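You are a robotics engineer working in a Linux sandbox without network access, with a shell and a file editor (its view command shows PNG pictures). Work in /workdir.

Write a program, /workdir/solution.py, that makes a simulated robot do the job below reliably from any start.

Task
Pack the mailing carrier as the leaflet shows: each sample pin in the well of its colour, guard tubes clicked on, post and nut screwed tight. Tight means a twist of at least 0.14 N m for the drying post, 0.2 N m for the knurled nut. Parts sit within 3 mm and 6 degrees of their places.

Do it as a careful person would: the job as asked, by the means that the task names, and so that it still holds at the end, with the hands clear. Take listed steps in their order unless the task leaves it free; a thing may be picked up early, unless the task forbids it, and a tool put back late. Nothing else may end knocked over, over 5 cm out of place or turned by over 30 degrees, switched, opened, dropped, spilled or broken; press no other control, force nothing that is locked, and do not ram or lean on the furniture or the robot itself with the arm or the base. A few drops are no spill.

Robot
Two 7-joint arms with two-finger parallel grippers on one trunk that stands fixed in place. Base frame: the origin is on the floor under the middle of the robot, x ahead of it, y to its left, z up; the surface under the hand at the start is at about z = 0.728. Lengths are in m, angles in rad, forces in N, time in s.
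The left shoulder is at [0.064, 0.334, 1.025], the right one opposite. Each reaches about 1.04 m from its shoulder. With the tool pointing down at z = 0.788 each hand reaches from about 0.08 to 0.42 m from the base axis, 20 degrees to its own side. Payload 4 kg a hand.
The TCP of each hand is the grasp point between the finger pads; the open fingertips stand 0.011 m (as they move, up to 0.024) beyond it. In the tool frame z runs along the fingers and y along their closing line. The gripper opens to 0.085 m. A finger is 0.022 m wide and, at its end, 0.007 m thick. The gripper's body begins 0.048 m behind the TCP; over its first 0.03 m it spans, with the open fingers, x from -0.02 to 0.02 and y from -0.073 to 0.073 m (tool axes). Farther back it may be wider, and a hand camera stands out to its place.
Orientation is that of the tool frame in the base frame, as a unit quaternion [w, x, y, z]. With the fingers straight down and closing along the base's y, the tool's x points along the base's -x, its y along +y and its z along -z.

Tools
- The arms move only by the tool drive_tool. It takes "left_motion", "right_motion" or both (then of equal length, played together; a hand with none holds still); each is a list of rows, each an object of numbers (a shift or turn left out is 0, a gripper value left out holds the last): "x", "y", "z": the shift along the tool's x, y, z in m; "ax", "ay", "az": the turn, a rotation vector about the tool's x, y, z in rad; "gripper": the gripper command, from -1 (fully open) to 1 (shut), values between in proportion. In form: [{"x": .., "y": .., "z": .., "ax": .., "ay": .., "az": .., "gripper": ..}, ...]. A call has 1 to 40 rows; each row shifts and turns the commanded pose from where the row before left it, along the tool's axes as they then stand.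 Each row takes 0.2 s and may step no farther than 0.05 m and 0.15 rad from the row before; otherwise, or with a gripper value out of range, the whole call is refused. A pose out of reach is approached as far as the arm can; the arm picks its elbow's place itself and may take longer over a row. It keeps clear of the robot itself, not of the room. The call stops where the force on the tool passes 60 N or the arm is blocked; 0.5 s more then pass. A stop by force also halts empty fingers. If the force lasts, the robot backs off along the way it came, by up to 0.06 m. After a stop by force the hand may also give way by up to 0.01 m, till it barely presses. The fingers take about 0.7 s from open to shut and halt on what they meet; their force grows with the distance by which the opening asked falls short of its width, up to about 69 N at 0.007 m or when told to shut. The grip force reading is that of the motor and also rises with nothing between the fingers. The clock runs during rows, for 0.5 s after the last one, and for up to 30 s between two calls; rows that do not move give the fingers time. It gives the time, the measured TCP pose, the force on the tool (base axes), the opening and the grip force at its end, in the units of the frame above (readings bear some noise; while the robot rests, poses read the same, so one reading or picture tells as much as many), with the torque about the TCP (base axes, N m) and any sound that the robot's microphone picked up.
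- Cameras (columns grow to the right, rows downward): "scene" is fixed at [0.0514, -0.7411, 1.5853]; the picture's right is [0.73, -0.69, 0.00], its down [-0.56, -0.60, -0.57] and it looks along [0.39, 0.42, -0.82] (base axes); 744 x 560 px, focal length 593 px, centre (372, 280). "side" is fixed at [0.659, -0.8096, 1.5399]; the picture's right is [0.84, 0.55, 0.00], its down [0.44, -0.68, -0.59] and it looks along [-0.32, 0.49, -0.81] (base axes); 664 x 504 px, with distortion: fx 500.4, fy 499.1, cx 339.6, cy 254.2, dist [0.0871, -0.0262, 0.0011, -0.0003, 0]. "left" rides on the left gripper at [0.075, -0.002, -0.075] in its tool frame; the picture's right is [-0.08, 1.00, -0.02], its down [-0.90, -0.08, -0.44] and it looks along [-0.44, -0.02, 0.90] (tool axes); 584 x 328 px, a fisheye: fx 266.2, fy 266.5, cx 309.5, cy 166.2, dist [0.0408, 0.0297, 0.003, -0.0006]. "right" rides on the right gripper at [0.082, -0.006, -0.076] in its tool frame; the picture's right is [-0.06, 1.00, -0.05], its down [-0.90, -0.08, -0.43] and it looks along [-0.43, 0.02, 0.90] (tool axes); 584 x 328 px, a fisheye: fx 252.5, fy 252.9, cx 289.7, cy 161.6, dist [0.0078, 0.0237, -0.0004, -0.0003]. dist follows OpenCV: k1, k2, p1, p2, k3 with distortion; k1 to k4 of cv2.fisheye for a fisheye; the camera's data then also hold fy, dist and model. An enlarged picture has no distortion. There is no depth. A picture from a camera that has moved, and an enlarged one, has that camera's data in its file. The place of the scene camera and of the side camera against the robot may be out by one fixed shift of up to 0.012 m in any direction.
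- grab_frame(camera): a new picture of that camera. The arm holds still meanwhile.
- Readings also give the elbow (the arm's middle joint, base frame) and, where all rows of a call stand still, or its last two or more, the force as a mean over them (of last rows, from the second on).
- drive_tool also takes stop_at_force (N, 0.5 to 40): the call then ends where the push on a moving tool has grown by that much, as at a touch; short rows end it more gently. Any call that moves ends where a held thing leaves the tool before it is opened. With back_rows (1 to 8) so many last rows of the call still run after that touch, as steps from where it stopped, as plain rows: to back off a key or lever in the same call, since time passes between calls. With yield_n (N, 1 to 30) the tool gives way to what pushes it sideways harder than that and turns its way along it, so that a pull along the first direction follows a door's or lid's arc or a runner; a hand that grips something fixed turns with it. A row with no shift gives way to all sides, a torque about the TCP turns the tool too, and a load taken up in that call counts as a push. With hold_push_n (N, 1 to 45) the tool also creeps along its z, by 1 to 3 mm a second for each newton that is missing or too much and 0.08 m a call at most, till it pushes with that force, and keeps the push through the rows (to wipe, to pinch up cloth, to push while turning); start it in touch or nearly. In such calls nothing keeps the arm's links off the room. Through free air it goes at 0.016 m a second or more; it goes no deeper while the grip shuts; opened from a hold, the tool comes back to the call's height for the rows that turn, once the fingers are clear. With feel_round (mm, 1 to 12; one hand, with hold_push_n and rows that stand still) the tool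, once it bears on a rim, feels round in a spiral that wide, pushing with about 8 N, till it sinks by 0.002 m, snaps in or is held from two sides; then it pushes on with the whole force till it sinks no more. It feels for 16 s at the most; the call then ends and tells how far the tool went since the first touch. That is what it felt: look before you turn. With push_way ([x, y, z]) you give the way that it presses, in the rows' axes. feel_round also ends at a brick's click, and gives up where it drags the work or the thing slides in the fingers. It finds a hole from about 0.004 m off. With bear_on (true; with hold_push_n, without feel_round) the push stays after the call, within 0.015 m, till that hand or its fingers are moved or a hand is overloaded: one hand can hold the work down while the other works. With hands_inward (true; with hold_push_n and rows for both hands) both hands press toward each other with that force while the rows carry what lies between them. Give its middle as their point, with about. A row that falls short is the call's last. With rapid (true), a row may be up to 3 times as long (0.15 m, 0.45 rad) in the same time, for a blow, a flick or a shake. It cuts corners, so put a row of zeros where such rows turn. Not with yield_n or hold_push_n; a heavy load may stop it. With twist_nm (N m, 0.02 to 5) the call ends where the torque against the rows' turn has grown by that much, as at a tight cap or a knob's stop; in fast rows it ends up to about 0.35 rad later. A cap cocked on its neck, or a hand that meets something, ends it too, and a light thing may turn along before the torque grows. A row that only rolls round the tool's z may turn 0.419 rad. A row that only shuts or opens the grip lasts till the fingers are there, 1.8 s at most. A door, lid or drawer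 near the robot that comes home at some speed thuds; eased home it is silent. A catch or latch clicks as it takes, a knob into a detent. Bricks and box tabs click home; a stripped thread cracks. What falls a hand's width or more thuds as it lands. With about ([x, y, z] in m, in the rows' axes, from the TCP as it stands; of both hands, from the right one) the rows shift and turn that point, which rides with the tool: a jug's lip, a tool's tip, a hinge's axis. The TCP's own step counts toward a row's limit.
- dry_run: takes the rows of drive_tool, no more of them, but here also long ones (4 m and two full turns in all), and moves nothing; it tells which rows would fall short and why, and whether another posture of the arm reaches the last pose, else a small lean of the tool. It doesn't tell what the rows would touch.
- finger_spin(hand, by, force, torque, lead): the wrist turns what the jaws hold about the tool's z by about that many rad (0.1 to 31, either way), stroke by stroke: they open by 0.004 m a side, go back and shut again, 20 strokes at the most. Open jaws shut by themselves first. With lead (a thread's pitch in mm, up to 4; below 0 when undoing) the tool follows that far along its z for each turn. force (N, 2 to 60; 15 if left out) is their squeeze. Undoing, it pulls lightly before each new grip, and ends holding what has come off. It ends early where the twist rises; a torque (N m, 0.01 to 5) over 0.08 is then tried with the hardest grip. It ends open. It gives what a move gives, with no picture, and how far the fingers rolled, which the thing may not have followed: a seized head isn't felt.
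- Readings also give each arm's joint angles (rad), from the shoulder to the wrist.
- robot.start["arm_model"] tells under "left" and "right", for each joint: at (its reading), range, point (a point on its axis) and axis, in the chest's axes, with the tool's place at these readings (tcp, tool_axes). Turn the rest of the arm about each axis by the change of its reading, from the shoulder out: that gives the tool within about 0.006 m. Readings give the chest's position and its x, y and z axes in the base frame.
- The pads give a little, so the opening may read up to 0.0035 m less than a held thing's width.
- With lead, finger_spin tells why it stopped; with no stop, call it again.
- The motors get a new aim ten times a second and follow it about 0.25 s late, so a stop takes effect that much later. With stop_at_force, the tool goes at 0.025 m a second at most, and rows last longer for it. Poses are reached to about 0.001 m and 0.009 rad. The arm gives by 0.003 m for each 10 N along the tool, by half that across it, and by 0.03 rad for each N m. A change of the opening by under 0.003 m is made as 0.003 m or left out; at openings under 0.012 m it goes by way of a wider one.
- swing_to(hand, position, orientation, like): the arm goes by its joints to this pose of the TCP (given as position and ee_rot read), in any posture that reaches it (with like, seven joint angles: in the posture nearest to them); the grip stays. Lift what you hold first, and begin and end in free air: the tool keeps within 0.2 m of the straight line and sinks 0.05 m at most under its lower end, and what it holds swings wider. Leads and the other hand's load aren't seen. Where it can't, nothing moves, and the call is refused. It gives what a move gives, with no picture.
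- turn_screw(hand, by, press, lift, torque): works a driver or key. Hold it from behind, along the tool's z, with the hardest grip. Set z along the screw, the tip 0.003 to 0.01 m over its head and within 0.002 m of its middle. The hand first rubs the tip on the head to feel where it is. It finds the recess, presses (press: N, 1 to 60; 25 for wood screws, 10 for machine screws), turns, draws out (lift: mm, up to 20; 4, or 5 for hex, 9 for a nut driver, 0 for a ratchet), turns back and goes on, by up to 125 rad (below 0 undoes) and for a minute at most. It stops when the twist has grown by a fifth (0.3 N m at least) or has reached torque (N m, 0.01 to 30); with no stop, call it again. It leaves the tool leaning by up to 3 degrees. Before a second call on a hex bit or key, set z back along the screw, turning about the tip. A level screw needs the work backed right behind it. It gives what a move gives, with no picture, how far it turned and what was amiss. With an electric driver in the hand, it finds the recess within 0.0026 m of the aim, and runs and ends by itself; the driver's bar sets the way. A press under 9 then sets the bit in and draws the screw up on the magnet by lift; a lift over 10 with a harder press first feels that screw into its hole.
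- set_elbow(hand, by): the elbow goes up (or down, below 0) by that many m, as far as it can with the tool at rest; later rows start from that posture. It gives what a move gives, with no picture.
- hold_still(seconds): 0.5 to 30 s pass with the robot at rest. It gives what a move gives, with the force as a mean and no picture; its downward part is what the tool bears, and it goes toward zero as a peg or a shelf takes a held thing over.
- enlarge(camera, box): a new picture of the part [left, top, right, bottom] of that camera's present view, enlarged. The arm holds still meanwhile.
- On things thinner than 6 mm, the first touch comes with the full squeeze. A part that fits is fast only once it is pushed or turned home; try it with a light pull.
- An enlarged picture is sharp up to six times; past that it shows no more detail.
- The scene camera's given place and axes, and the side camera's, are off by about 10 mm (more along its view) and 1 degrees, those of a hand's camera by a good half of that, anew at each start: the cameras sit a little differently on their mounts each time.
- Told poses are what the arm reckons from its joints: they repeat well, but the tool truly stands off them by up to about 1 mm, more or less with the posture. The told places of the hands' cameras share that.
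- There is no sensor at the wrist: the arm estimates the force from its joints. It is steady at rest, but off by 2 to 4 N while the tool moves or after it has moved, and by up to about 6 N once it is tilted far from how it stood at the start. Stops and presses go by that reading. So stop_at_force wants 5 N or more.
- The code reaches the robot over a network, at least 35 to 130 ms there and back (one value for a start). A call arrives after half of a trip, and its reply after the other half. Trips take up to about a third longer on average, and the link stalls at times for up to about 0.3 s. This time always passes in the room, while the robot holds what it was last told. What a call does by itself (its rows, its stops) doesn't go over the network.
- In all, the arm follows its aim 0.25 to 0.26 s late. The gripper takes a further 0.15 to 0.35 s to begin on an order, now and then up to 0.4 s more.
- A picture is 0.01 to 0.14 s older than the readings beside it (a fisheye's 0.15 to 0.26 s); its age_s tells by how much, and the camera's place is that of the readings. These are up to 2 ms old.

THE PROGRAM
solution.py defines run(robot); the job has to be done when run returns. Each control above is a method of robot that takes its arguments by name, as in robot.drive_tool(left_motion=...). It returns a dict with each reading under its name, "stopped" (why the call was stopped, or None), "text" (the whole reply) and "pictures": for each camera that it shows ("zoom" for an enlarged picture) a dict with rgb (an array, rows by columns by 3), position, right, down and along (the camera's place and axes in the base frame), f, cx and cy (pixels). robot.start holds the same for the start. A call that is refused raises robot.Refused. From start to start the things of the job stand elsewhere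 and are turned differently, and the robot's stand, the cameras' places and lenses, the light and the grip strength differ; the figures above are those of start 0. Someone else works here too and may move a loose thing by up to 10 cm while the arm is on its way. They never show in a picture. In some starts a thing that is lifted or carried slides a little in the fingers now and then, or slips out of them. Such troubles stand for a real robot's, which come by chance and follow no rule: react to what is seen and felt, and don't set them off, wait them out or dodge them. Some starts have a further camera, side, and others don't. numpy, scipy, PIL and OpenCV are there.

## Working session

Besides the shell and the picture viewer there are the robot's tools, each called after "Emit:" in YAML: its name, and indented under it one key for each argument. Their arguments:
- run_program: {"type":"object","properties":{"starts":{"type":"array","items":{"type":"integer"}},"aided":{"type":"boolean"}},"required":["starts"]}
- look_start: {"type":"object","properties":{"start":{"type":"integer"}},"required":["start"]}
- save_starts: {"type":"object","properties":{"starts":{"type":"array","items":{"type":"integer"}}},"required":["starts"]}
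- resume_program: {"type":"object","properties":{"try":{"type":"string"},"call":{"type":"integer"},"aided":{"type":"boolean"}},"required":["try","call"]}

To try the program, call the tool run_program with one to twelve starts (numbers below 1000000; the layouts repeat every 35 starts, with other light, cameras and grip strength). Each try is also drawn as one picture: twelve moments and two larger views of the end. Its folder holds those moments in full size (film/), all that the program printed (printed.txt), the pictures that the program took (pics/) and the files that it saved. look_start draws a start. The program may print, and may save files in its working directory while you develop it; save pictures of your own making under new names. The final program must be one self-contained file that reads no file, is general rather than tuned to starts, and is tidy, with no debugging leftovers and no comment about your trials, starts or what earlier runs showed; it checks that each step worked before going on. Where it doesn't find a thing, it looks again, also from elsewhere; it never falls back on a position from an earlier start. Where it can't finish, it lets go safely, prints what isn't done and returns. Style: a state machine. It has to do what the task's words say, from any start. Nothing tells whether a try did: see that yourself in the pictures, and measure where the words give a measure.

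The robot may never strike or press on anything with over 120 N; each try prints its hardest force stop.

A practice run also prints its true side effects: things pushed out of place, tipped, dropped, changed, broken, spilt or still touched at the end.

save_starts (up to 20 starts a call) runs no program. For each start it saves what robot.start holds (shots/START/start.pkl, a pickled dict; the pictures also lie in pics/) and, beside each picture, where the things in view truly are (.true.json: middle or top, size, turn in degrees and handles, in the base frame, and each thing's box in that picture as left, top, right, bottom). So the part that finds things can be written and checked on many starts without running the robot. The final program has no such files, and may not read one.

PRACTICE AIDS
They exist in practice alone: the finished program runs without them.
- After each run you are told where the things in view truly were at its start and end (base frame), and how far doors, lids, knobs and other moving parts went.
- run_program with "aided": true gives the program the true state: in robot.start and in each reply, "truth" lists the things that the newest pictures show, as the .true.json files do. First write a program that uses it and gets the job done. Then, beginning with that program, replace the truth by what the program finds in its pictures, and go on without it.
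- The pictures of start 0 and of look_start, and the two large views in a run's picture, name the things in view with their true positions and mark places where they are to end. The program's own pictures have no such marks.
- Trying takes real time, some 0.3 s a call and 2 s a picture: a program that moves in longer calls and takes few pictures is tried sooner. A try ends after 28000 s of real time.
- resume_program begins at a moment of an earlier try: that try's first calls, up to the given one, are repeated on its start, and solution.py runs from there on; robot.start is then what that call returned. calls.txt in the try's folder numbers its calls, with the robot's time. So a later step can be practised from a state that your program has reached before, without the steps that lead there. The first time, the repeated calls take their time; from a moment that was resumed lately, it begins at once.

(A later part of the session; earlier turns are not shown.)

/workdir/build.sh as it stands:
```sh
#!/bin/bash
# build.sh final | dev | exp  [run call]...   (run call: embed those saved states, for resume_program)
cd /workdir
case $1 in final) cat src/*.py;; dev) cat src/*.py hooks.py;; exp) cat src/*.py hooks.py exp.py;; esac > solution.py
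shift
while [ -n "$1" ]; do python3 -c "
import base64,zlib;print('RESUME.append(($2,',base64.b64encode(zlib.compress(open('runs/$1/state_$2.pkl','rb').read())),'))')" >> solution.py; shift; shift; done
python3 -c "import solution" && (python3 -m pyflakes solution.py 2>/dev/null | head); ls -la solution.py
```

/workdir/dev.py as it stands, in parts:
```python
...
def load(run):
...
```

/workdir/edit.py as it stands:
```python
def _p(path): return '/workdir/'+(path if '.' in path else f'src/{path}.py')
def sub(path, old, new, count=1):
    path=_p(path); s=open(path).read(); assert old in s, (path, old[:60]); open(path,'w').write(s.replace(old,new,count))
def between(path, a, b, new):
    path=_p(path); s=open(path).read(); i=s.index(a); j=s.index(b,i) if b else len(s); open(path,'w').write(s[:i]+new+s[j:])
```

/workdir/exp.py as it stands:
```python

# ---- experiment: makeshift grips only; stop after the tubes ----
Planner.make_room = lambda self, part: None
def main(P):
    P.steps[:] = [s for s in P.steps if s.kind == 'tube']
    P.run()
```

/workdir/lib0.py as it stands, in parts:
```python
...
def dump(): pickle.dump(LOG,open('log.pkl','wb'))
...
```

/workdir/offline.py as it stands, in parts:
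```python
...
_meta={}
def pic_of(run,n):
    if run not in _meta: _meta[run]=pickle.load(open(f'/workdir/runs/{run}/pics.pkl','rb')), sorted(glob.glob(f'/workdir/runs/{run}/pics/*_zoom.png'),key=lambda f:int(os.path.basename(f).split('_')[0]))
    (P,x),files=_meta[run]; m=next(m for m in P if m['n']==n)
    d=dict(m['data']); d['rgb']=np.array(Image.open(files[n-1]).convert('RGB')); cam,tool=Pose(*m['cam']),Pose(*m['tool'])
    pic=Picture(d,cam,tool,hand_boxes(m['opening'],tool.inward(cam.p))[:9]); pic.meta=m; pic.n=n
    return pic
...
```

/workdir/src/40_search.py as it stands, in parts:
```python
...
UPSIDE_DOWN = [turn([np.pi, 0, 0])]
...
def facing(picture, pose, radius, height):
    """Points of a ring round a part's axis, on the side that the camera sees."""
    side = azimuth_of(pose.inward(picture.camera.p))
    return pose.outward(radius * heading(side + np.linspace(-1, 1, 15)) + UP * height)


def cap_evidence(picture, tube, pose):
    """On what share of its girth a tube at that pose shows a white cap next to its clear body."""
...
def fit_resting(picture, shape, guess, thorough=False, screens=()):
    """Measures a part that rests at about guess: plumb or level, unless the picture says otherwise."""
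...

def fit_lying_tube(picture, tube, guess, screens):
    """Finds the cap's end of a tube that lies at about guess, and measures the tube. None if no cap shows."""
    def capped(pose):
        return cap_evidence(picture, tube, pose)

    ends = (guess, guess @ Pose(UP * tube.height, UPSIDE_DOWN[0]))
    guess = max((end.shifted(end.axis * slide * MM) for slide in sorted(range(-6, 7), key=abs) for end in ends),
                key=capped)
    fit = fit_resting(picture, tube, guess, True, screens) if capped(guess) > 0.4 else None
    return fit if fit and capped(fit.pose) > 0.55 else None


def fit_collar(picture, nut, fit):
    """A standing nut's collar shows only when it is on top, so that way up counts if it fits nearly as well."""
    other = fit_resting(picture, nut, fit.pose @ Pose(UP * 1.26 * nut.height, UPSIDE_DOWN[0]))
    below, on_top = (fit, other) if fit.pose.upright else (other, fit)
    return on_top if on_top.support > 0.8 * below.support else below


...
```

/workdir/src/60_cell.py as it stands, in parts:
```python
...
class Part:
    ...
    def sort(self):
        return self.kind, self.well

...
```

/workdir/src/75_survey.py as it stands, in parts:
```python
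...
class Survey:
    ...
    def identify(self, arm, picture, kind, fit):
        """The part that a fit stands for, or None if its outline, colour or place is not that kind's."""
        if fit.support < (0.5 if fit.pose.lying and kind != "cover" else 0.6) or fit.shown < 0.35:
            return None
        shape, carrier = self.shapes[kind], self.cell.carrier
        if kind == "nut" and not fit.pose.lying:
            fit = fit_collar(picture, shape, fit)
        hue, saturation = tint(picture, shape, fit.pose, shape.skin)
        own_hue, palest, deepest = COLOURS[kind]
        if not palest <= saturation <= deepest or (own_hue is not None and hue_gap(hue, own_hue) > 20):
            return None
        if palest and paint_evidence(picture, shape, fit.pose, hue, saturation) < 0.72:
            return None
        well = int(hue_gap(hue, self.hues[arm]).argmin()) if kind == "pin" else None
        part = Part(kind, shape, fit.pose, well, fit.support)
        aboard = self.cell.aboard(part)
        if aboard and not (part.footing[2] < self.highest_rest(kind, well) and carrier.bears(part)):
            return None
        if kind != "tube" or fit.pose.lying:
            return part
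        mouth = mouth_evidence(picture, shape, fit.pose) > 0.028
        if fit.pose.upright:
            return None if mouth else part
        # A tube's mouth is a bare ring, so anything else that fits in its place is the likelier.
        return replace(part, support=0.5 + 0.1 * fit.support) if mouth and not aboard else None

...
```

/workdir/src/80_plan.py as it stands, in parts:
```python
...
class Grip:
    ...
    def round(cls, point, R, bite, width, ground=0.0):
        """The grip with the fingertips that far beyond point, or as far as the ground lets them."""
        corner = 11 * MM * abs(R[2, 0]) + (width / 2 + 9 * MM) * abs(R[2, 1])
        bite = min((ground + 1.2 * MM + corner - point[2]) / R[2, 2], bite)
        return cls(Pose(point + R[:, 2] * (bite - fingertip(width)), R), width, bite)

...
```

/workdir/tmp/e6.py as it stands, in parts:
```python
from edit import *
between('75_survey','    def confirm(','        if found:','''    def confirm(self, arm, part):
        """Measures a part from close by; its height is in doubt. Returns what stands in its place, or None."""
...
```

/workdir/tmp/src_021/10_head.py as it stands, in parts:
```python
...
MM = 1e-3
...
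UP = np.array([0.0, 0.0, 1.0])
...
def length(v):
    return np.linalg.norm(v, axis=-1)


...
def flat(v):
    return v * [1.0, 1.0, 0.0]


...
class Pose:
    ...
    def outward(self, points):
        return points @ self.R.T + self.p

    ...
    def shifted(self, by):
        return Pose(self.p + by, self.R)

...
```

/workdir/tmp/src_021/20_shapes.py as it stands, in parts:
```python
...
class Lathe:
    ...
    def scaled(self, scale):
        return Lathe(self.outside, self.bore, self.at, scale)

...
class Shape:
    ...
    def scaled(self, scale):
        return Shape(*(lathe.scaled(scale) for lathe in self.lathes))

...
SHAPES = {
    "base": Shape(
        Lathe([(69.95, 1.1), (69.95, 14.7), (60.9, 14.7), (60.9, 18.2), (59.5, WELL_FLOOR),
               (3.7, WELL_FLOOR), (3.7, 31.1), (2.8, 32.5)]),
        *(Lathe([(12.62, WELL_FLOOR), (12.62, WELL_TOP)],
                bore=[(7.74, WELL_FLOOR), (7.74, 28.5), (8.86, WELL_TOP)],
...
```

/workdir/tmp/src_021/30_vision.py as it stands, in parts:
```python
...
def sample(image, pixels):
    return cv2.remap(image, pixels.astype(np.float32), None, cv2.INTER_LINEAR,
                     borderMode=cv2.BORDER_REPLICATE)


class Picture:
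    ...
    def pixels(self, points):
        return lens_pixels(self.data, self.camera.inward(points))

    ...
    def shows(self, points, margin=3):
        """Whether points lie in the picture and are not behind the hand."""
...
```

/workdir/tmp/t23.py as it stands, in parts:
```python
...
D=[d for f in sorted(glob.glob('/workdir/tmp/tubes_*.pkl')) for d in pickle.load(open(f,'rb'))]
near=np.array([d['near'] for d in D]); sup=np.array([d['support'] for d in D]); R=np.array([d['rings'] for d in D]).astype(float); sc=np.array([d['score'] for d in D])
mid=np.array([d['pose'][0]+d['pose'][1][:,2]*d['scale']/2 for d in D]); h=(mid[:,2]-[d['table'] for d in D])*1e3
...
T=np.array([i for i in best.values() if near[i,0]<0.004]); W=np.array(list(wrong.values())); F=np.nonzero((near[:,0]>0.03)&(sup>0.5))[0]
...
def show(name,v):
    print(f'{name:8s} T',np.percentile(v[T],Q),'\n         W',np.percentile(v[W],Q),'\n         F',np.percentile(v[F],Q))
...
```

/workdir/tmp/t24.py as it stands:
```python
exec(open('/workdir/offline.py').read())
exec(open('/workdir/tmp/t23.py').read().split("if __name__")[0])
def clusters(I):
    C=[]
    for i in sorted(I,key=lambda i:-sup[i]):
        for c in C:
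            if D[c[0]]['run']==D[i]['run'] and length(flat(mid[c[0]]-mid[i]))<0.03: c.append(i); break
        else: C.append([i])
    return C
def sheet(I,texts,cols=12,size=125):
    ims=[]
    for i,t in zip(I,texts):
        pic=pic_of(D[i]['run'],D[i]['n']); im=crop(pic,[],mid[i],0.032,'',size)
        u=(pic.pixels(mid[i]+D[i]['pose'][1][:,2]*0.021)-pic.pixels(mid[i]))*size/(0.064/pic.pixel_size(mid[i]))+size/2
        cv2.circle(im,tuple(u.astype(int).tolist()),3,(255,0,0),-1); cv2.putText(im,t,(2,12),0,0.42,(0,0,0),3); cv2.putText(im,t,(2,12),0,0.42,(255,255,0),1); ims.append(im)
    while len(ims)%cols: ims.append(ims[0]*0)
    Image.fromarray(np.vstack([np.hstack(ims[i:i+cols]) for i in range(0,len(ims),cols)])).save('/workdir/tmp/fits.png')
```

View /workdir/tmp/fits.png

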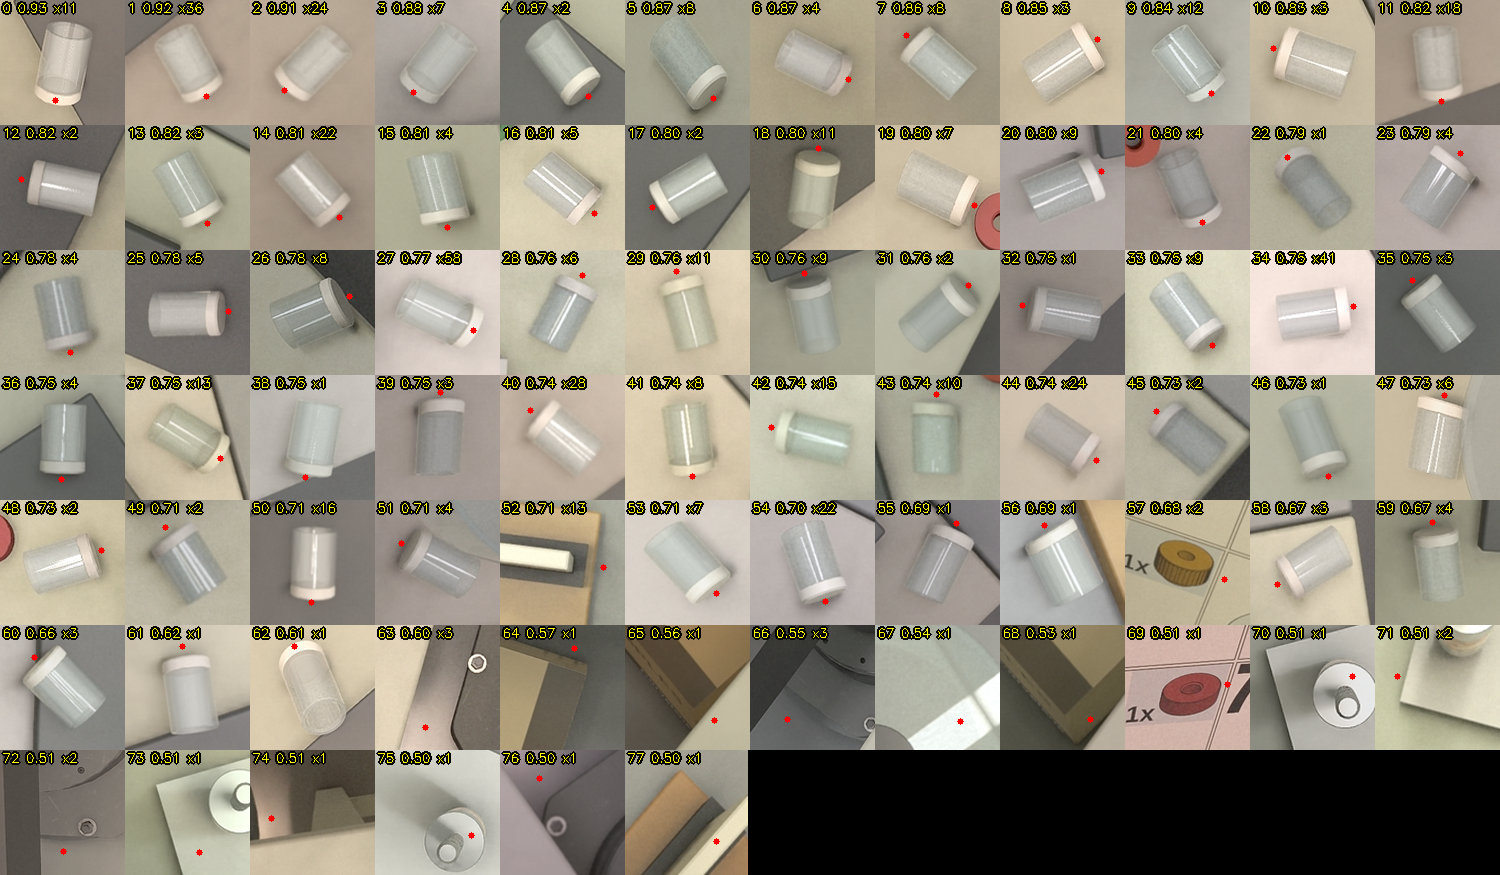

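```bash
cd /workdir && cat > tmp/t26.py <<'EOF'
exec(open('/workdir/tmp/t23.py').read().split("if __name__")[0])
C=pickle.load(open('/workdir/tmp/clusters.pkl','rb')); runs=np.array([d['run'] for d in D]); ax=np.array([d['pose'][1][:,2] for d in D])
for k,c in enumerate(C):
    if k<=62 and k not in (52,57):
        dd=np.linalg.norm((mid-mid[c[0]])[:,:2],axis=1); m=(runs==runs[c[0]])&(dd<near[:,0])&(near[:,0]>0.03)
        near[m,0]=np.maximum(dd[m],0.009); near[m,1]=ax[m]@ax[c[0]]
F=np.nonzero((near[:,0]>0.03)&(sup>0.5))[0]
# partial overlaps with a real tube (slid, skewed)
S=np.nonzero((near[:,0]>0.004)&(near[:,0]<0.03)&(near[:,0]!=0.009)&(sup>0.5))[0]
L=np.log(R+2); warm=L[...,0]-L[...,2]; lum=L.mean(-1)
bright=np.median(L[:,:2,:,0].mean(1)-L[:,2:4,:,0].mean(1),axis=1)
bright2=np.median(L[:,:2,:,0].min(1)-L[:,2:4,:,0].max(1),axis=1)
chroma=np.median(warm[:,:2].mean(1)-warm[:,3:6].mean(1),axis=1)
rg=np.median((L[...,0]-L[...,1])[:,:2].mean(1)-(L[...,0]-L[...,1])[:,3:6].mean(1),axis=1)
body=lum[:,3:8].reshape(len(D),-1); spread=np.percentile(body,90,axis=1)-np.percentile(body,10,axis=1)
capspread=np.ptp(np.percentile(lum[:,:2].reshape(len(D),-1),[10,90],axis=1),axis=0)
allspread=np.ptp(np.percentile(lum[:,:8].reshape(len(D),-1),[5,95],axis=1),axis=0)
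level=np.exp(np.median(body,axis=1)); sat=np.median(warm[:,3:8].reshape(len(D),-1),axis=1)
along=np.median(np.ptp(lum[:,2:7],axis=1),axis=1)
if __name__=='__main__':
    print(len(T),len(W),len(F),len(S))
    for n in 'bright bright2 chroma rg spread capspread allspread level sat along'.split(): show(n,globals()[n])
    print('low cap T'); 
    for i in T[cap[T]<=.55]: print(runs[i][-7:],D[i]['n'],np.array([sup[i],cap[i],bright[i],bright2[i],chroma[i],rg[i],near[i,0]*1e3,h[i]]))
EOF
python tmp/t26.py
```

```text
890 961 2202 490
bright   T [-0.09 -0.04  0.09  0.19  0.3   0.4   0.45  0.49  0.55] 
         W [-0.83 -0.47 -0.19 -0.07  0.    0.04  0.08  0.14  0.27] 
         F [-1.32 -0.71 -0.45 -0.08 -0.    0.03  0.11  0.33  0.94]
bright2  T [-0.24 -0.08  0.07  0.18  0.29  0.39  0.44  0.47  0.52] 
         W [-0.93 -0.56 -0.22 -0.1  -0.01  0.02  0.05  0.12  0.26] 
         F [-1.46 -0.86 -0.58 -0.14 -0.02  0.01  0.04  0.18  0.76]
chroma   T [-0.9   0.01  0.03  0.04  0.06  0.09  0.1   0.11  0.13] 
         W [-0.02 -0.01 -0.   -0.    0.01  0.09  0.15  0.18  0.21] 
         F [-0.97 -0.41 -0.08 -0.03 -0.    0.03  0.09  0.2   0.61]
rg       T [-0.87  0.    0.02  0.03  0.05  0.06  0.07  0.07  0.08] 
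         W [-0.01 -0.   -0.   -0.    0.    0.05  0.07  0.08  0.1 ] 
         F [-0.67 -0.17 -0.04 -0.01  0.    0.01  0.03  0.09  0.33]
spread   T [0.18 0.19 0.2  0.22 0.29 0.45 0.55 0.62 0.74] 
         W [0.17 0.19 0.2  0.22 0.3  0.46 0.57 0.65 0.88] 
         F [0.   0.   0.01 0.03 0.14 0.83 1.43 1.52 1.65]
capspread T [0.12 0.16 0.18 0.2  0.3  0.52 0.62 0.73 1.1 ] 
         W [0.01 0.02 0.04 0.07 0.23 0.42 0.58 0.69 1.23] 
         F [0.   0.   0.01 0.04 0.13 0.72 1.23 1.5  1.94]
allspread T [0.27 0.33 0.37 0.42 0.54 0.67 0.74 0.81 0.9 ] 
         W [0.19 0.21 0.23 0.25 0.38 0.6  0.73 0.91 1.36] 
         F [0.   0.01 0.02 0.07 0.26 1.04 1.53 1.64 2.08]
level    T [ 65.69  98.7  104.13 114.34 152.57 175.67 182.89 189.78 198.51] 
         W [ 85.9   98.9  104.03 114.25 152.35 175.95 183.53 190.43 197.98] 
         F [ 18.02  20.49  22.47  27.84  62.15 189.1  235.81 255.8  256.78]
sat      T [-0.14 -0.05 -0.04 -0.01  0.07  0.16  0.2   0.21  1.18] 
         W [-0.15 -0.05 -0.03 -0.01  0.08  0.16  0.2   0.22  0.24] 
         F [-0.09 -0.06 -0.06  0.01  0.22  0.67  1.    1.23  1.9 ]
along    T [0.01 0.01 0.02 0.02 0.05 0.13 0.16 0.19 0.33] 
         W [0.01 0.01 0.01 0.02 0.03 0.06 0.1  0.12 0.25] 
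         F [0.   0.   0.   0.02 0.06 0.18 0.49 0.89 1.61]
low cap T
start36 71 [ 0.53  0.   -0.04 -0.06  0.04  0.01  3.97  5.  ]
start37 120 [0.85 0.27 0.02 0.01 0.01 0.   2.48 7.1 ]
start37 234 [ 0.6   0.   -0.08 -0.11  0.03  0.02  0.38  4.39]
start37 250 [ 0.67  0.   -0.04 -0.08  0.04  0.02  2.06  4.77]
start42 120 [ 0.77  0.53  0.19  0.19  0.12  0.07  1.11 11.1 ]
start42 122 [0.8  0.07 0.08 0.02 0.04 0.02 0.96 2.11]
start42 122 [0.44 0.53 0.13 0.09 0.07 0.05 3.29 9.97]
start42 309 [ 0.59  0.47  0.05  0.02  0.07  0.06  0.55 12.46]
start42 311 [0.49 0.53 0.13 0.1  0.08 0.06 2.61 9.65]
start42 358 [ 0.66  0.   -0.03 -0.05  0.01  0.01  3.96 -0.02]
start42 361 [ 0.66  0.53  0.12  0.09  0.11  0.06  0.16 11.  ]
start12 29 [ 0.57  0.   -0.07 -0.14  0.04  0.02  2.89  0.59]
start12 85 [0.74 0.47 0.09 0.04 0.07 0.05 0.12 9.22]
start12 132 [ 0.85  0.4   0.14 -0.19  0.06  0.04  1.72 20.24]
start12 155 [ 0.69  0.   -0.07 -0.08  0.04  0.03  3.37  3.42]
start12 193 [ 0.66  0.   -0.05 -0.1   0.03  0.01  3.92  1.35]
start14 227 [ 0.85  0.47  0.08  0.02  0.04  0.03  1.71 14.01]
start15 197 [ 0.63  0.   -0.04 -0.09  0.02  0.01  2.47  5.72]
start19 173 [ 0.63  0.   -0.04 -0.08  0.02  0.01  3.69  4.58]
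start19 173 [ 0.7   0.   -0.07 -0.09  0.03  0.02  1.81  1.81]
start19 190 [0.66 0.47 0.06 0.05 0.12 0.06 0.43 9.73]
start70 58 [ 0.65  0.   -0.03 -0.06  0.01  0.01  3.91 -3.35]
start71 127 [ 0.55  0.   -0.04 -0.06  0.05  0.02  1.33 -4.96]
start71 127 [ 0.53  0.   -0.05 -0.07  0.04  0.02  3.64  0.9 ]
start73 21 [ 0.68  0.   -0.09 -0.11  0.04  0.02  2.98  1.57]
start74 115 [0.45 0.53 0.23 0.14 0.05 0.04 3.92 7.21]
start76 125 [ 0.42  0.13 -0.03 -0.24 -0.9  -0.87  2.94 12.17]
start76 161 [ 0.86  0.53  0.09  0.08  0.06  0.05  0.65 12.26]
start77 145 [ 0.58  0.53  0.13  0.09  0.06  0.04  3.94 18.8 ]
start80 47 [ 0.87  0.53  0.06  0.05  0.07  0.03  1.6  24.66]
start80 50 [ 0.87  0.47  0.05  0.04  0.07  0.03  1.66 24.61]
start80 223 [ 0.82  0.53  0.07  0.06  0.06  0.04  0.11 13.08]
start81 47 [0.58 0.27 0.04 0.03 0.07 0.05 1.26 0.82]
```

```bash
cd /workdir && cat > tmp/t27.py <<'EOF'
exec(open('/workdir/tmp/t26.py').read().split("if __name__=='__main__':\n    print(len(T),len(W),len(F),len(S))")[0])
T2=T[(sup[T]>.5)&~((bright[T]<0.03)&(cap[T]<.3))]; W2=W[sup[W]>.5]
gate=(spread>.15)&(allspread<.95)&(level>75)&(sat<.3)
print(len(T2),len(W2),'gate T',gate[T2].mean(),'F',gate[F].mean())
for ch in (1,2):
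  for k in (0,0.5,1,1.5,2,3):
    v=L[...,0]+k*(L[...,0]-L[...,ch]); g=np.median(v[:,:2].min(1)-v[:,2:4].max(1),axis=1)
    print(ch,k,'T',np.percentile(g[T2],[0,.5,1,3]),'W',np.percentile(g[W2],[90,97,99,100]),'F',np.sort(g[F[gate[F]]])[-8:])
v=L[...,0]+(L[...,0]-L[...,1]); g=np.median(v[:,:2].min(1)-v[:,2:4].max(1),axis=1)
for name,I in (('W',W2),('F',F)):
    for i in I[gate[I]&(g[I]>.05)]: print(name,runs[i][-7:],D[i]['n'],np.array([sup[i],g[i],bright2[i],chroma[i],rg[i],near[i,0]*1e3,h[i],along[i]]))
EOF
python tmp/t27.py
```

```text
860 843 gate T 1.0 F 0.0994550408719346
1 0 T [-0.19  0.03  0.06  0.12] W [0.02 0.05 0.12 0.19] F [0.05 0.06 0.06 0.06 0.07 0.07 0.08 0.09]
1 0.5 T [-0.16  0.05  0.08  0.14] W [0.02 0.08 0.15 0.23] F [0.05 0.06 0.06 0.07 0.07 0.07 0.07 0.09]
1 1 T [-0.14  0.08  0.1   0.16] W [0.03 0.11 0.18 0.27] F [0.05 0.05 0.06 0.07 0.07 0.07 0.08 0.09]
1 1.5 T [-0.13  0.09  0.12  0.18] W [0.04 0.13 0.21 0.3 ] F [0.05 0.06 0.06 0.06 0.08 0.08 0.09 0.09]
1 2 T [-0.12  0.11  0.14  0.19] W [0.05 0.16 0.24 0.34] F [0.06 0.06 0.06 0.08 0.08 0.09 0.09 0.09]
1 3 T [-0.1   0.15  0.19  0.23] W [0.08 0.2  0.3  0.41] F [0.06 0.07 0.08 0.08 0.09 0.1  0.11 0.14]
2 0 T [-0.19  0.03  0.06  0.12] W [0.02 0.05 0.12 0.19] F [0.05 0.06 0.06 0.06 0.07 0.07 0.08 0.09]
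2 0.5 T [-0.14  0.08  0.1   0.15] W [0.03 0.1  0.17 0.25] F [0.05 0.05 0.06 0.06 0.07 0.08 0.08 0.09]
2 1 T [-0.1   0.11  0.13  0.18] W [0.06 0.15 0.22 0.31] F [0.05 0.05 0.05 0.07 0.08 0.08 0.09 0.11]
2 1.5 T [-0.08  0.13  0.16  0.2 ] W [0.08 0.19 0.26 0.39] F [0.06 0.06 0.06 0.08 0.09 0.09 0.11 0.13]
2 2 T [-0.05  0.15  0.18  0.22] W [0.11 0.25 0.31 0.46] F [0.07 0.08 0.09 0.09 0.1  0.13 0.15 0.17]
2 3 T [-0.    0.15  0.21  0.26] W [0.18 0.35 0.44 0.6 ] F [0.06 0.06 0.09 0.1  0.11 0.17 0.23 0.31]
W start36 242 [0.57 0.05 0.01 0.07 0.05 7.17 3.42 0.05]
W start37 36 [0.54 0.1  0.05 0.09 0.07 6.72 6.55 0.04]
W start37 159 [ 0.53  0.05  0.02  0.03  0.02  1.32 10.33  0.02]
W start37 163 [0.58 0.12 0.06 0.09 0.07 6.37 8.57 0.04]
W start37 167 [0.53 0.11 0.06 0.09 0.07 6.64 6.11 0.05]
W start37 206 [0.63 0.22 0.15 0.1  0.08 6.17 7.45 0.06]
W start37 226 [0.68 0.22 0.17 0.1  0.08 5.98 8.64 0.05]
W start37 233 [0.55 0.22 0.15 0.1  0.08 6.1  9.75 0.03]
W start37 234 [ 0.58  0.07  0.05  0.04  0.02  3.   14.37  0.02]
W start37 251 [ 0.53  0.06  0.04  0.04  0.02  1.62 10.09  0.02]
W start37 268 [ 0.58  0.23  0.16  0.1   0.08  6.15 10.32  0.02]
W start37 332 [0.7  0.11 0.03 0.1  0.08 6.01 6.55 0.03]
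W start42 425 [0.61 0.13 0.1  0.07 0.03 5.53 5.07 0.03]
W start12 36 [0.62 0.11 0.08 0.1  0.04 6.5  5.24 0.03]
W start12 50 [ 0.54  0.07  0.04  0.09  0.03  7.4  13.53  0.05]
W start13 57 [0.6  0.13 0.07 0.08 0.07 6.53 0.52 0.03]
W start14 151 [0.65 0.05 0.   0.14 0.05 5.15 4.75 0.01]
W start14 222 [0.69 0.07 0.03 0.14 0.05 5.72 7.19 0.02]
W start15 21 [ 0.6   0.21  0.14  0.11  0.08  5.45 11.55  0.05]
W start16 153 [0.59 0.05 0.01 0.1  0.04 5.71 8.61 0.05]
W start18 127 [0.64 0.14 0.11 0.11 0.03 5.8  7.89 0.04]
W start18 131 [0.65 0.14 0.11 0.11 0.03 6.01 8.14 0.05]
W start18 135 [0.68 0.13 0.11 0.12 0.03 6.01 8.74 0.05]
W start19 56 [ 0.68  0.17  0.1   0.08  0.06  6.86 13.76  0.02]
W start19 57 [ 0.68  0.16  0.09  0.08  0.06  6.9  14.26  0.02]
W start20 21 [0.57 0.2  0.15 0.1  0.07 6.92 2.8  0.03]
W start20 59 [ 0.7   0.05  0.04  0.03  0.01  1.06 12.59  0.02]
W start20 71 [ 0.72  0.06  0.04  0.03  0.02  0.61 12.95  0.03]
W start20 126 [ 0.73  0.06  0.05  0.03  0.02  1.19 12.73  0.03]
W start20 126 [ 0.56  0.05 -0.    0.09  0.06  6.96  6.93  0.03]
W start20 127 [0.62 0.1  0.05 0.1  0.06 6.39 3.4  0.03]
W start20 161 [0.68 0.18 0.13 0.1  0.06 5.87 8.33 0.03]
W start20 169 [0.63 0.1  0.05 0.1  0.06 5.82 6.03 0.03]
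W start20 170 [0.65 0.08 0.03 0.1  0.06 5.85 6.16 0.03]
W start20 171 [0.61 0.09 0.04 0.11 0.06 5.87 5.98 0.03]
W start20 172 [0.68 0.09 0.04 0.1  0.06 6.07 5.7  0.03]
W start20 176 [0.67 0.06 0.   0.1  0.06 7.01 4.43 0.02]
W start21 19 [ 0.63  0.27  0.19  0.17  0.09  5.64 11.11  0.03]
W start21 21 [ 0.68  0.06  0.04  0.04  0.02  0.4  14.39  0.03]
W start21 42 [ 0.64  0.08  0.06  0.05  0.02  1.15 22.02  0.11]
W start21 71 [0.65 0.17 0.09 0.16 0.08 5.7  9.2  0.02]
W start21 188 [0.67 0.12 0.04 0.17 0.08 5.29 9.38 0.03]
W start70 55 [0.63 0.06 0.01 0.11 0.08 7.83 0.7  0.03]
W start70 165 [0.68 0.08 0.02 0.11 0.07 4.84 8.92 0.03]
W start72 124 [0.58 0.13 0.04 0.16 0.08 5.52 6.26 0.03]
W start73 40 [0.67 0.07 0.02 0.18 0.06 6.84 5.41 0.02]
W start73 41 [0.65 0.09 0.03 0.19 0.06 6.64 6.9  0.02]
W start73 43 [0.51 0.22 0.16 0.16 0.06 5.52 7.9  0.02]
W start73 72 [ 0.6   0.13  0.07  0.17  0.06  5.79 12.7   0.02]
W start73 202 [ 0.67  0.16  0.08  0.18  0.06  5.79 13.93  0.03]
W start74 206 [ 0.64  0.05 -0.02  0.1   0.07  5.23  6.82  0.03]
W start77 163 [ 0.66  0.07  0.02  0.09  0.07  3.56 16.74  0.04]
W start78 22 [0.58 0.16 0.1  0.13 0.08 6.72 6.45 0.06]
W start78 33 [ 0.59  0.07 -0.07  0.15  0.1   5.79  9.08  0.04]
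W start81 42 [0.69 0.12 0.1  0.12 0.03 6.7  9.28 0.06]
W start81 119 [0.68 0.06 0.05 0.04 0.01 2.4  5.2  0.02]
W start81 195 [0.7  0.07 0.05 0.04 0.01 4.78 3.34 0.02]
F start12 145 [  0.56   0.07   0.07   0.02   0.01 219.69  32.63   0.28]
F start12 145 [  0.6    0.07   0.07   0.02   0.01 223.29  32.99   0.27]
F start12 145 [  0.58   0.06   0.06   0.02   0.02 218.1   32.48   0.27]
F start14 243 [   0.51    0.07    0.08   -0.06   -0.02 1000.     24.62    0.12]
F start18 222 [  0.51   0.09   0.09  -0.04  -0.01 367.46  12.75   0.13]
F start18 222 [  0.5    0.05   0.06  -0.02  -0.01 367.32  10.3    0.07]
F start70 272 [  0.5    0.08   0.06  -0.01   0.   204.12  26.02   0.43]
```

```bash
cd /workdir && python - <<'EOF'
from edit import *
between('40_search','def cap_evidence','def mouth_evidence','''def cap_evidence(picture, tube, pose):
    """How much brighter and warmer than its body the cap of a tube at that pose shows.

    It is zero unless both are pale and shaded like a cylinder.
    """
    rings = np.array([facing(picture, pose, tube.radius, share * tube.height)
                      for share in (0.94, 0.88, 0.79, 0.68, 0.5, 0.3)])
    if picture.shows(rings[:4]).mean() < 0.6:
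        return 0.0
    colours = np.log(sample(picture.smooth, picture.pixels(rings)) + 2)
    light, warmth = colours.mean(axis=2), colours[..., 0] - colours[..., 2]
    cap, body, whole = (np.ptp(np.percentile(part, [7, 93])) for part in (light[:2], light[2:], light))
    if min(cap, body) < 0.11 or whole > 1.05 or np.median(light) < np.log(60) or np.median(warmth) > 0.4:
        return 0.0
    glow = colours[..., 0] + warmth
    return float(np.median(glow[:2].min(axis=0) - glow[2:4].max(axis=0)))


''')
EOF
./build.sh dev >/dev/null; cat > tmp/t28.py <<'EOF'
exec(open('/workdir/offline.py').read())
out=[]
for run in sorted(os.path.basename(r) for p in ('012','013','014','015','016','017','018','019','020','021') for r in glob.glob(f'/workdir/runs/{p}_*')):
    try: pic_of(run,1)
    except Exception as e: continue
    x=_meta[run][0][1]; B={}
    if not x or 'fits' not in x: continue
    shape=SHAPES['tube'].scaled(x['scale'])
    for f in x['fits']:
        if f['by']=='approach' and f['support']>0.66 and abs(f['lathes'][0][0][-1,1]-shape.height)<1e-3 and Pose(*f['pose']).lying and f['support']>B.get(f['n'],{'support':0})['support']: B[f['n']]=f
    for n,f in B.items():
        try: pic=pic_of(run,n)
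        except Exception: continue
        pose=Pose(*f['pose']); rings=np.array([facing(pic,pose,shape.radius,s*shape.height) for s in (0.94, 0.88, 0.79, 0.68, 0.5, 0.3)])
        c=np.log(sample(pic.smooth,pic.pixels(rings))+2); light=c.mean(2)
        back=pose@Pose(UP*shape.height,UPSIDE_DOWN[0])
        out.append((run,n,f['pose'],np.array([f['support'],cap_evidence(pic,shape,pose),*(np.ptp(np.percentile(p,[7,93])) for p in (light[:2],light[2:],light)),np.exp(np.median(light)),np.median(c[...,0]-c[...,2]),pic.shows(rings[:4]).mean(),
             max(cap_evidence(pic,shape,back.shifted(back.axis*s*MM)) for s in range(-9,10))])))
pickle.dump(out,open('tmp/closetubes.pkl','wb')); V=np.array([o[3] for o in out]); print(len(V))
for k,name in enumerate('support ev cap body whole level warm shown wrong'.split()): print(name,np.round(np.percentile(V[:,k],[0,1,3,10,50,90,97,99,100]),2))
for o in out:
    if o[3][1]<0.12 or o[3][-1]>o[3][1]: print(o[0],o[1],np.round(o[3],2))
EOF
python tmp/t28.py
```

```text
254
support [0.69 0.76 0.8  0.84 0.91 0.95 0.96 0.97 0.98]
ev [-0.14 -0.07 -0.02  0.03  0.17  0.32  0.36  0.4   0.49]
cap [0.06 0.1  0.11 0.16 0.26 0.36 0.48 0.56 0.66]
body [0.1  0.13 0.16 0.18 0.25 0.39 0.47 0.5  0.85]
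whole [0.12 0.17 0.19 0.21 0.34 0.48 0.56 0.65 0.77]
level [ 89.68 102.11 116.02 126.96 150.32 173.59 182.63 196.41 228.4 ]
warm [-0.11 -0.06 -0.02  0.02  0.11  0.19  0.23  0.26  0.27]
shown [1. 1. 1. 1. 1. 1. 1. 1. 1.]
wrong [-0.04 -0.03 -0.01  0.    0.    0.12  0.2   0.26  0.57]
014_start3 160 [  0.86   0.12   0.21   0.18   0.19 138.52   0.04   1.     0.14]
014_start3 334 [  0.9    0.07   0.13   0.2    0.26 116.16   0.05   1.     0.  ]
014_start3 380 [  0.81  -0.05   0.12   0.17   0.15 131.54   0.04   1.     0.14]
014_start4 343 [  0.92   0.11   0.33   0.28   0.28 139.37   0.13   1.     0.01]
014_start4 468 [  0.89   0.07   0.27   0.16   0.2  143.22   0.03   1.     0.  ]
014_start7 196 [  0.83  -0.05   0.2    0.24   0.24 129.11   0.16   1.     0.13]
014_start7 203 [  0.85   0.11   0.15   0.26   0.21 132.66   0.17   1.     0.  ]
014_start7 220 [  0.89   0.11   0.36   0.32   0.38 130.27   0.11   1.     0.  ]
014_start7 239 [  0.86  -0.07   0.49   0.33   0.38 117.89   0.13   1.     0.02]
014_start7 243 [  0.81   0.11   0.17   0.23   0.22 128.23   0.17   1.     0.  ]
014_start8 156 [  0.94  -0.06   0.33   0.21   0.32 152.43   0.01   1.     0.01]
014_start8 173 [  0.91   0.06   0.33   0.37   0.35 164.17  -0.03   1.    -0.03]
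014_start8 190 [  0.87  -0.05   0.3    0.3    0.36 153.12  -0.03   1.     0.  ]
014_start8 194 [  0.95   0.02   0.24   0.17   0.19 166.19   0.03   1.     0.  ]
014_start8 211 [  0.8    0.02   0.19   0.29   0.29 165.16  -0.02   1.     0.  ]
014_start8 216 [  0.94   0.16   0.25   0.24   0.26 176.58   0.02   1.     0.18]
014_start8 233 [  0.88  -0.14   0.43   0.29   0.47 144.59  -0.03   1.     0.  ]
014_start8 245 [  0.92   0.03   0.19   0.23   0.25 150.92   0.02   1.     0.01]
014_start9 219 [  0.91   0.03   0.48   0.24   0.29 151.93   0.16   1.     0.08]
014_start9 236 [  0.93   0.11   0.31   0.3    0.32 137.12   0.09   1.     0.2 ]
014_start9 258 [  0.91   0.11   0.39   0.39   0.39 159.56   0.1    1.     0.  ]
015_start36 224 [  0.91   0.04   0.13   0.46   0.44 129.85   0.21   1.     0.  ]
015_start36 250 [  0.89   0.12   0.29   0.27   0.27 161.49   0.12   1.     0.  ]
015_start37 308 [  0.9    0.07   0.43   0.37   0.4  162.39   0.05   1.    -0.01]
015_start37 312 [  0.9    0.05   0.14   0.18   0.18 150.25   0.09   1.     0.  ]
015_start37 329 [  0.91   0.04   0.27   0.32   0.31 149.42   0.06   1.     0.  ]
015_start37 334 [  0.82   0.     0.1    0.13   0.12 157.3    0.07   1.     0.16]
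015_start37 337 [  0.91   0.06   0.13   0.19   0.18 153.9    0.09   1.     0.  ]
015_start42 363 [ 0.8   0.12  0.17  0.22  0.2  89.68  0.17  1.    0.  ]
015_start42 380 [ 0.85  0.12  0.27  0.37  0.38 93.36  0.13  1.   -0.02]
015_start42 426 [  0.85   0.05   0.49   0.37   0.38 139.21   0.22   1.    -0.  ]
017_start12 228 [  0.93   0.1    0.12   0.34   0.33 165.48   0.16   1.     0.  ]
017_start12 262 [  0.94   0.07   0.41   0.31   0.34 159.75   0.16   1.     0.14]
017_start13 218 [  0.92   0.     0.08   0.24   0.2  128.04   0.05   1.     0.  ]
017_start14 152 [  0.95   0.05   0.12   0.2    0.2  142.56   0.11   1.     0.  ]
017_start14 186 [  0.95   0.02   0.32   0.44   0.42 137.83   0.2    1.    -0.02]
017_start14 223 [  0.96  -0.01   0.34   0.3    0.32 134.79   0.22   1.     0.1 ]
017_start15 140 [  0.87   0.1    0.16   0.29   0.26 159.63   0.07   1.     0.01]
017_start15 181 [  0.91   0.12   0.21   0.21   0.22 154.11   0.08   1.     0.  ]
017_start15 198 [  0.85   0.12   0.19   0.31   0.3  174.36   0.05   1.     0.  ]
017_start15 228 [  0.96   0.05   0.28   0.23   0.25 162.52   0.07   1.     0.05]
017_start15 233 [  0.9    0.26   0.2    0.2    0.32 174.21   0.05   1.     0.57]
017_start16 228 [  0.88   0.12   0.19   0.16   0.18 146.69   0.08   1.     0.  ]
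017_start17 152 [  0.94   0.1    0.25   0.19   0.24 135.67   0.18   1.     0.  ]
017_start18 187 [  0.88   0.1    0.56   0.23   0.37 152.31   0.16   1.     0.13]
017_start18 228 [  0.75   0.12   0.33   0.22   0.27 156.51   0.17   1.     0.  ]
017_start19 208 [  0.91   0.1    0.25   0.34   0.34 154.64   0.08   1.     0.  ]
017_start20 177 [  0.9    0.08   0.19   0.25   0.25 149.72   0.09   1.     0.01]
017_start21 172 [  0.94   0.03   0.29   0.25   0.38 150.63   0.15   1.     0.  ]
017_start21 194 [  0.86   0.09   0.23   0.24   0.24 143.32   0.12   1.     0.  ]
017_start21 216 [  0.81  -0.02   0.16   0.21   0.2  137.85   0.14   1.     0.28]
017_start23 200 [  0.91   0.1    0.66   0.3    0.47 143.49   0.15   1.     0.2 ]
017_start23 204 [  0.92   0.09   0.27   0.2    0.22 136.02   0.16   1.     0.  ]
018_start20 8 [  0.93  -0.1    0.37   0.33   0.33 206.29   0.14   1.     0.  ]
018_start20 13 [  0.9    0.     0.06   0.85   0.77 166.     0.16   1.     0.  ]
019_start20 3 [  0.89  -0.     0.31   0.16   0.22 228.4    0.15   1.     0.  ]
019_start20 8 [  0.93   0.01   0.28   0.21   0.26 174.81   0.16   1.     0.  ]
020_start13 3 [  0.88   0.     0.11   0.1    0.19 141.74   0.09   1.     0.  ]
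020_start13 8 [  0.95   0.     0.1    0.19   0.21 126.81   0.1    1.    -0.03]
021_start70 147 [  0.92   0.06   0.26   0.26   0.3  159.19   0.02   1.     0.  ]
021_start70 166 [  0.9    0.08   0.15   0.28   0.23 166.61   0.03   1.     0.03]
021_start70 187 [  0.92   0.1    0.31   0.37   0.34 155.     0.02   1.     0.06]
021_start70 213 [  0.9    0.06   0.33   0.25   0.27 165.57   0.04   1.     0.07]
021_start70 253 [  0.88   0.05   0.2    0.29   0.29 170.87   0.04   1.     0.  ]
021_start72 200 [  0.95   0.09   0.54   0.38   0.43 141.57   0.07   1.     0.  ]
021_start73 129 [  0.88   0.1    0.32   0.17   0.21 117.51   0.14   1.     0.2 ]
021_start73 146 [  0.91   0.08   0.23   0.25   0.25 115.81   0.14   1.     0.01]
021_start73 163 [  0.92   0.25   0.21   0.38   0.48 129.01   0.09   1.     0.3 ]
021_start73 186 [  0.9    0.     0.1    0.23   0.23 148.63   0.13   1.     0.  ]
021_start73 208 [  0.91   0.     0.1    0.24   0.24 137.68   0.12   1.     0.  ]
021_start73 230 [  0.92   0.04   0.12   0.21   0.23 147.89   0.13   1.     0.  ]
021_start74 275 [  0.85   0.1    0.3    0.19   0.23 142.35   0.14   1.     0.03]
021_start76 180 [  0.85   0.06   0.17   0.18   0.19 113.49   0.18   1.    -0.01]
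021_start76 231 [  0.93   0.12   0.34   0.41   0.4  116.56   0.11   1.     0.  ]
021_start77 181 [  0.9    0.     0.11   0.27   0.2  153.77   0.05   1.     0.02]
021_start77 294 [  0.93   0.06   0.41   0.3    0.32 162.8    0.01   1.     0.01]
021_start77 299 [  0.88   0.11   0.13   0.25   0.22 161.13   0.04   1.     0.  ]
021_start78 154 [  0.91   0.09   0.36   0.18   0.26 145.16   0.1    1.     0.  ]
021_start78 171 [  0.93   0.09   0.31   0.35   0.34 145.26   0.01   1.    -0.03]
021_start78 195 [  0.9    0.05   0.3    0.33   0.35 151.02   0.03   1.     0.  ]
021_start78 199 [  0.91   0.12   0.32   0.18   0.28 142.08   0.1    1.     0.  ]
021_start78 238 [  0.94   0.1    0.47   0.29   0.38 148.36   0.03   1.     0.04]
021_start78 242 [  0.91   0.04   0.16   0.2    0.21 120.62   0.07   1.     0.  ]
021_start79 190 [  0.93   0.1    0.47   0.22   0.31 129.86   0.17   1.     0.05]
021_start79 207 [  0.91   0.11   0.3    0.32   0.35 147.07   0.07   1.     0.13]
021_start80 156 [  0.93   0.1    0.19   0.21   0.21 162.33   0.19   1.     0.  ]
021_start80 173 [  0.95  -0.     0.2    0.37   0.34 138.05   0.14   1.     0.  ]
021_start80 207 [  0.95   0.08   0.15   0.18   0.2  193.51   0.15   1.     0.01]
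021_start81 155 [  0.91   0.09   0.27   0.21   0.25 177.29  -0.09   1.     0.  ]
021_start81 215 [  0.93   0.05   0.35   0.34   0.36 155.35   0.15   1.     0.  ]
```

```bash
cd /workdir && python - <<'EOF'
from edit import *
between('40_search','def cap_evidence','def mouth_evidence','''def flank_tones(picture, tube, pose, shares):
    """The logarithms of a tube's colours, on rings at those shares of its length."""
    rings = np.array([facing(picture, pose, tube.radius, share * tube.height) for share in shares])
    return np.log(sample(picture.smooth, picture.pixels(rings)) + 2)


def pale_and_round(tones):
    """Whether the tones are those of a whitish cylinder: shaded, but nowhere dark."""
    dark, middle, light = np.percentile(tones.mean(axis=-1), [7, 50, 93])
    return 0.09 < light - dark < 1.05 and middle > np.log(60) and np.median(tones[..., 0] - tones[..., 2]) < 0.5


def cap_evidence(picture, tube, pose):
    """How much brighter and warmer than its clear body the cap of a tube at that pose shows."""
    tones = flank_tones(picture, tube, pose, (0.94, 0.88, 0.79, 0.68))
    glow = 2 * tones[..., 0] - tones[..., 2]
    return float(np.median(glow[:2].min(axis=0) - glow[2:].max(axis=0))) if pale_and_round(tones[:2]) else 0.0


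def tube_like(picture, tube, pose):
    return pale_and_round(flank_tones(picture, tube, pose, (0.75, 0.6, 0.45, 0.3)))


''')
between('40_search','def fit_lying_tube','def fit_collar','''def fit_lying_tube(picture, tube, guess, screens):
    """Measures a tube that lies at about guess, either way round. None if neither its cap nor its outline tells."""
    if not tube_like(picture, tube, guess):
        return None
    capped, ends = partial(cap_evidence, picture, tube), (guess, guess @ Pose(UP * tube.height, UPSIDE_DOWN[0]))
    likeliest = max((end.shifted(end.axis * slide * MM) for slide in range(-6, 7) for end in ends), key=capped)
    fit = max((fit_resting(picture, tube, start, True, screens) for start in (likeliest, *ends)),
              key=lambda fit: fit.support + np.clip(capped(fit.pose), 0, 0.15))
    return fit if capped(fit.pose) > 0.07 or fit.support > 0.78 else None


''')
sub('75_survey','''        if kind != "tube" or fit.pose.lying:
            return part
''','''        if kind != "tube":
            return part
        if fit.pose.lying:
            return part if tube_like(picture, shape, fit.pose) else None
''')
EOF
./build.sh dev >/dev/null; cat > tubedata2.py <<'EOF'
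exec(open('/workdir/offline.py').read())
exec(open('/workdir/tmp/t26.py').read().split("L=np.log(R+2)")[0])
import sys; cv2.setNumThreads(1); out=[]; last=None
mine=sorted(set(runs))[int(sys.argv[1])::2]
for i in range(0,len(D),2):
    d=D[i]
    if d['run'] not in mine or d['run'].startswith('015') or max(sup[i],sup[i+1])<0.45: continue
    if last!=(d['run'],d['n']): pic=pic_of(d['run'],d['n']); last=(d['run'],d['n']); tube=SHAPES['tube'].scaled(d['scale']/SHAPES['tube'].height)
    guess=Pose(*d['guess']); res=[]
    if tube_like(pic,tube,guess):
        capped, ends = partial(cap_evidence, pic, tube), (guess, guess @ Pose(UP * tube.height, UPSIDE_DOWN[0]))
        likeliest = max((end.shifted(end.axis * slide * MM) for slide in range(-6, 7) for end in ends), key=capped)
        for start in (likeliest,*ends):
            f=fit_resting(pic,tube,start,True); res.append((f.support,capped(f.pose),tube_like(pic,tube,f.pose),f.pose.outward(tube.middle),f.pose.axis,f.shown))
    out.append((i,res))
pickle.dump(out,open(f'/workdir/tmp/tubes2{sys.argv[1]}.p','wb')); print('done')
EOF
export OMP_NUM_THREADS=1 OPENBLAS_NUM_THREADS=1; (python tubedata2.py 0 > tmp/td0.txt 2>&1 &); time python tubedata2.py 1; cat tmp/td0.txt
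```

```text
done
real	3m53.716s
user	3m51.877s
sys	0m0.382s
```

```bash
cd /workdir && sleep 45; cat tmp/td0.txt; cat > tmp/t29.py <<'EOF'
exec(open('/workdir/tmp/t24.py').read())
exec(open('/workdir/tmp/t26.py').read().split("L=np.log(R+2)")[0])
O=[o for k in (0,1) for o in pickle.load(open(f'/workdir/tmp/tubes2{k}.p','rb'))]
TR={}
for run in set(runs):
    if run.startswith('015'): continue
    pic_of(run,1); x=_meta[run][0][1]; shape=SHAPES['tube'].scaled(x['scale'])
    TR[run]=[(f['n'],Pose(*f['pose']).outward(shape.middle),Pose(*f['pose']).axis) for f in x['fits'] if f['by']=='take' and f['support']>0.6 and abs(f['lathes'][0][0][-1,1]-shape.height)<1e-6 and Pose(*f['pose']).lying and not (run=='021_start80' and f['pose'][0][1]<-.5)]
TR['021_start80'].append((999,np.array([.296,-.246,.751]),np.array([.92,-.39,0])))
for k,c in enumerate(C):
    if k<=62 and k not in (52,57) and runs[c[0]] in TR: TR[runs[c[0]]].append((999,mid[c[0]],ax[c[0]]))
def evaluate(w,top,ev,strong,least,verbose=False):
    per={}; false=[]
    for i,res in O:
        d=D[i]; f=max(res,key=lambda r:r[0]+w*np.clip(r[1],0,top),default=None)
        ok=f and f[2] and f[0]>least and (f[1]>ev or f[0]>strong)
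        m=f[3] if ok else mid[i]
        dd,k=min(((length(flat(m-t[1])),k) for k,t in enumerate(TR[d['run']]) if t[0]>d['n']),default=(1,0))
        if dd<0.006 or (ok and dd<0.025): per.setdefault((d['run'],d['n'],k),[])
        if ok and dd<0.025: per[d['run'],d['n'],k].append((f[0],dd,f[4]@TR[d['run']][k][2],f[1]))
        elif ok: false.append((i,f))
    good=sum(1 for v in per.values() if v and max(v)[2]>.9); wrong=[(k,np.round(max(v),3)) for k,v in per.items() if v and max(v)[2]<=.9]; miss=[k for k,v in per.items() if not v]
    print(w,top,ev,strong,least,'good',good,'wrong',len(wrong),'missed',len(miss),'false',len(false))
    if verbose:
        for x in wrong: print(x)
        print(miss)
        for i,f in false: print(runs[i],D[i]['n'],np.round(f[:2],2),np.round(f[3],3))
    return false
for a in ((1,.15,.07,.78,.5),(1,.3,.07,.78,.5),(.5,.3,.07,.78,.5),(2,.3,.07,.78,.5),(1,.3,.1,.78,.5),(1,.3,.12,.75,.5),(1,.3,.07,.78,.55)): evaluate(*a)
evaluate(1,.3,.1,.78,.5,True)
EOF
python tmp/t29.py
```

```text
done
1 0.15 0.07 0.78 0.5 good 814 wrong 5 missed 9 false 15
1 0.3 0.07 0.78 0.5 good 815 wrong 5 missed 8 false 14
0.5 0.3 0.07 0.78 0.5 good 813 wrong 5 missed 10 false 14
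2 0.3 0.07 0.78 0.5 good 815 wrong 5 missed 8 false 15
1 0.3 0.1 0.78 0.5 good 814 wrong 5 missed 9 false 5
1 0.3 0.12 0.75 0.5 good 813 wrong 5 missed 10 false 4
1 0.3 0.07 0.78 0.55 good 806 wrong 5 missed 15 false 4
1 0.3 0.1 0.78 0.5 good 814 wrong 5 missed 9 false 5
(('017_start22', 33, 8), array([0.76, 0.  , 0.68, 0.38]))
(('021_start78', 34, 9), array([ 0.74,  0.  , -0.03,  0.4 ]))
(('017_start19', 57, 6), array([ 0.68,  0.01, -1.  ,  0.17]))
(('021_start79', 23, 8), array([ 0.73,  0.  , -0.14,  0.53]))
(('021_start79', 135, 6), array([ 0.87,  0.  , -0.13,  0.28]))
[('017_start12', 85, 6), ('017_start14', 35, 2), ('017_start14', 36, 5), ('017_start18', 134, 3), ('021_start70', 43, 4), ('021_start72', 28, 7), ('017_start15', 197, 5), ('021_start71', 36, 6), ('021_start81', 47, 0)]
017_start18 222 [0.52 0.12] [0.51 0.25 0.76]
017_start20 144 [0.55 0.41] [ 0.44 -0.14  0.74]
021_start70 272 [0.51 0.14] [ 0.51 -0.05  0.75]
021_start72 36 [0.52 0.33] [ 0.65 -0.2   0.75]
021_start80 273 [0.62 0.71] [ 0.34 -0.64  0.76]
```

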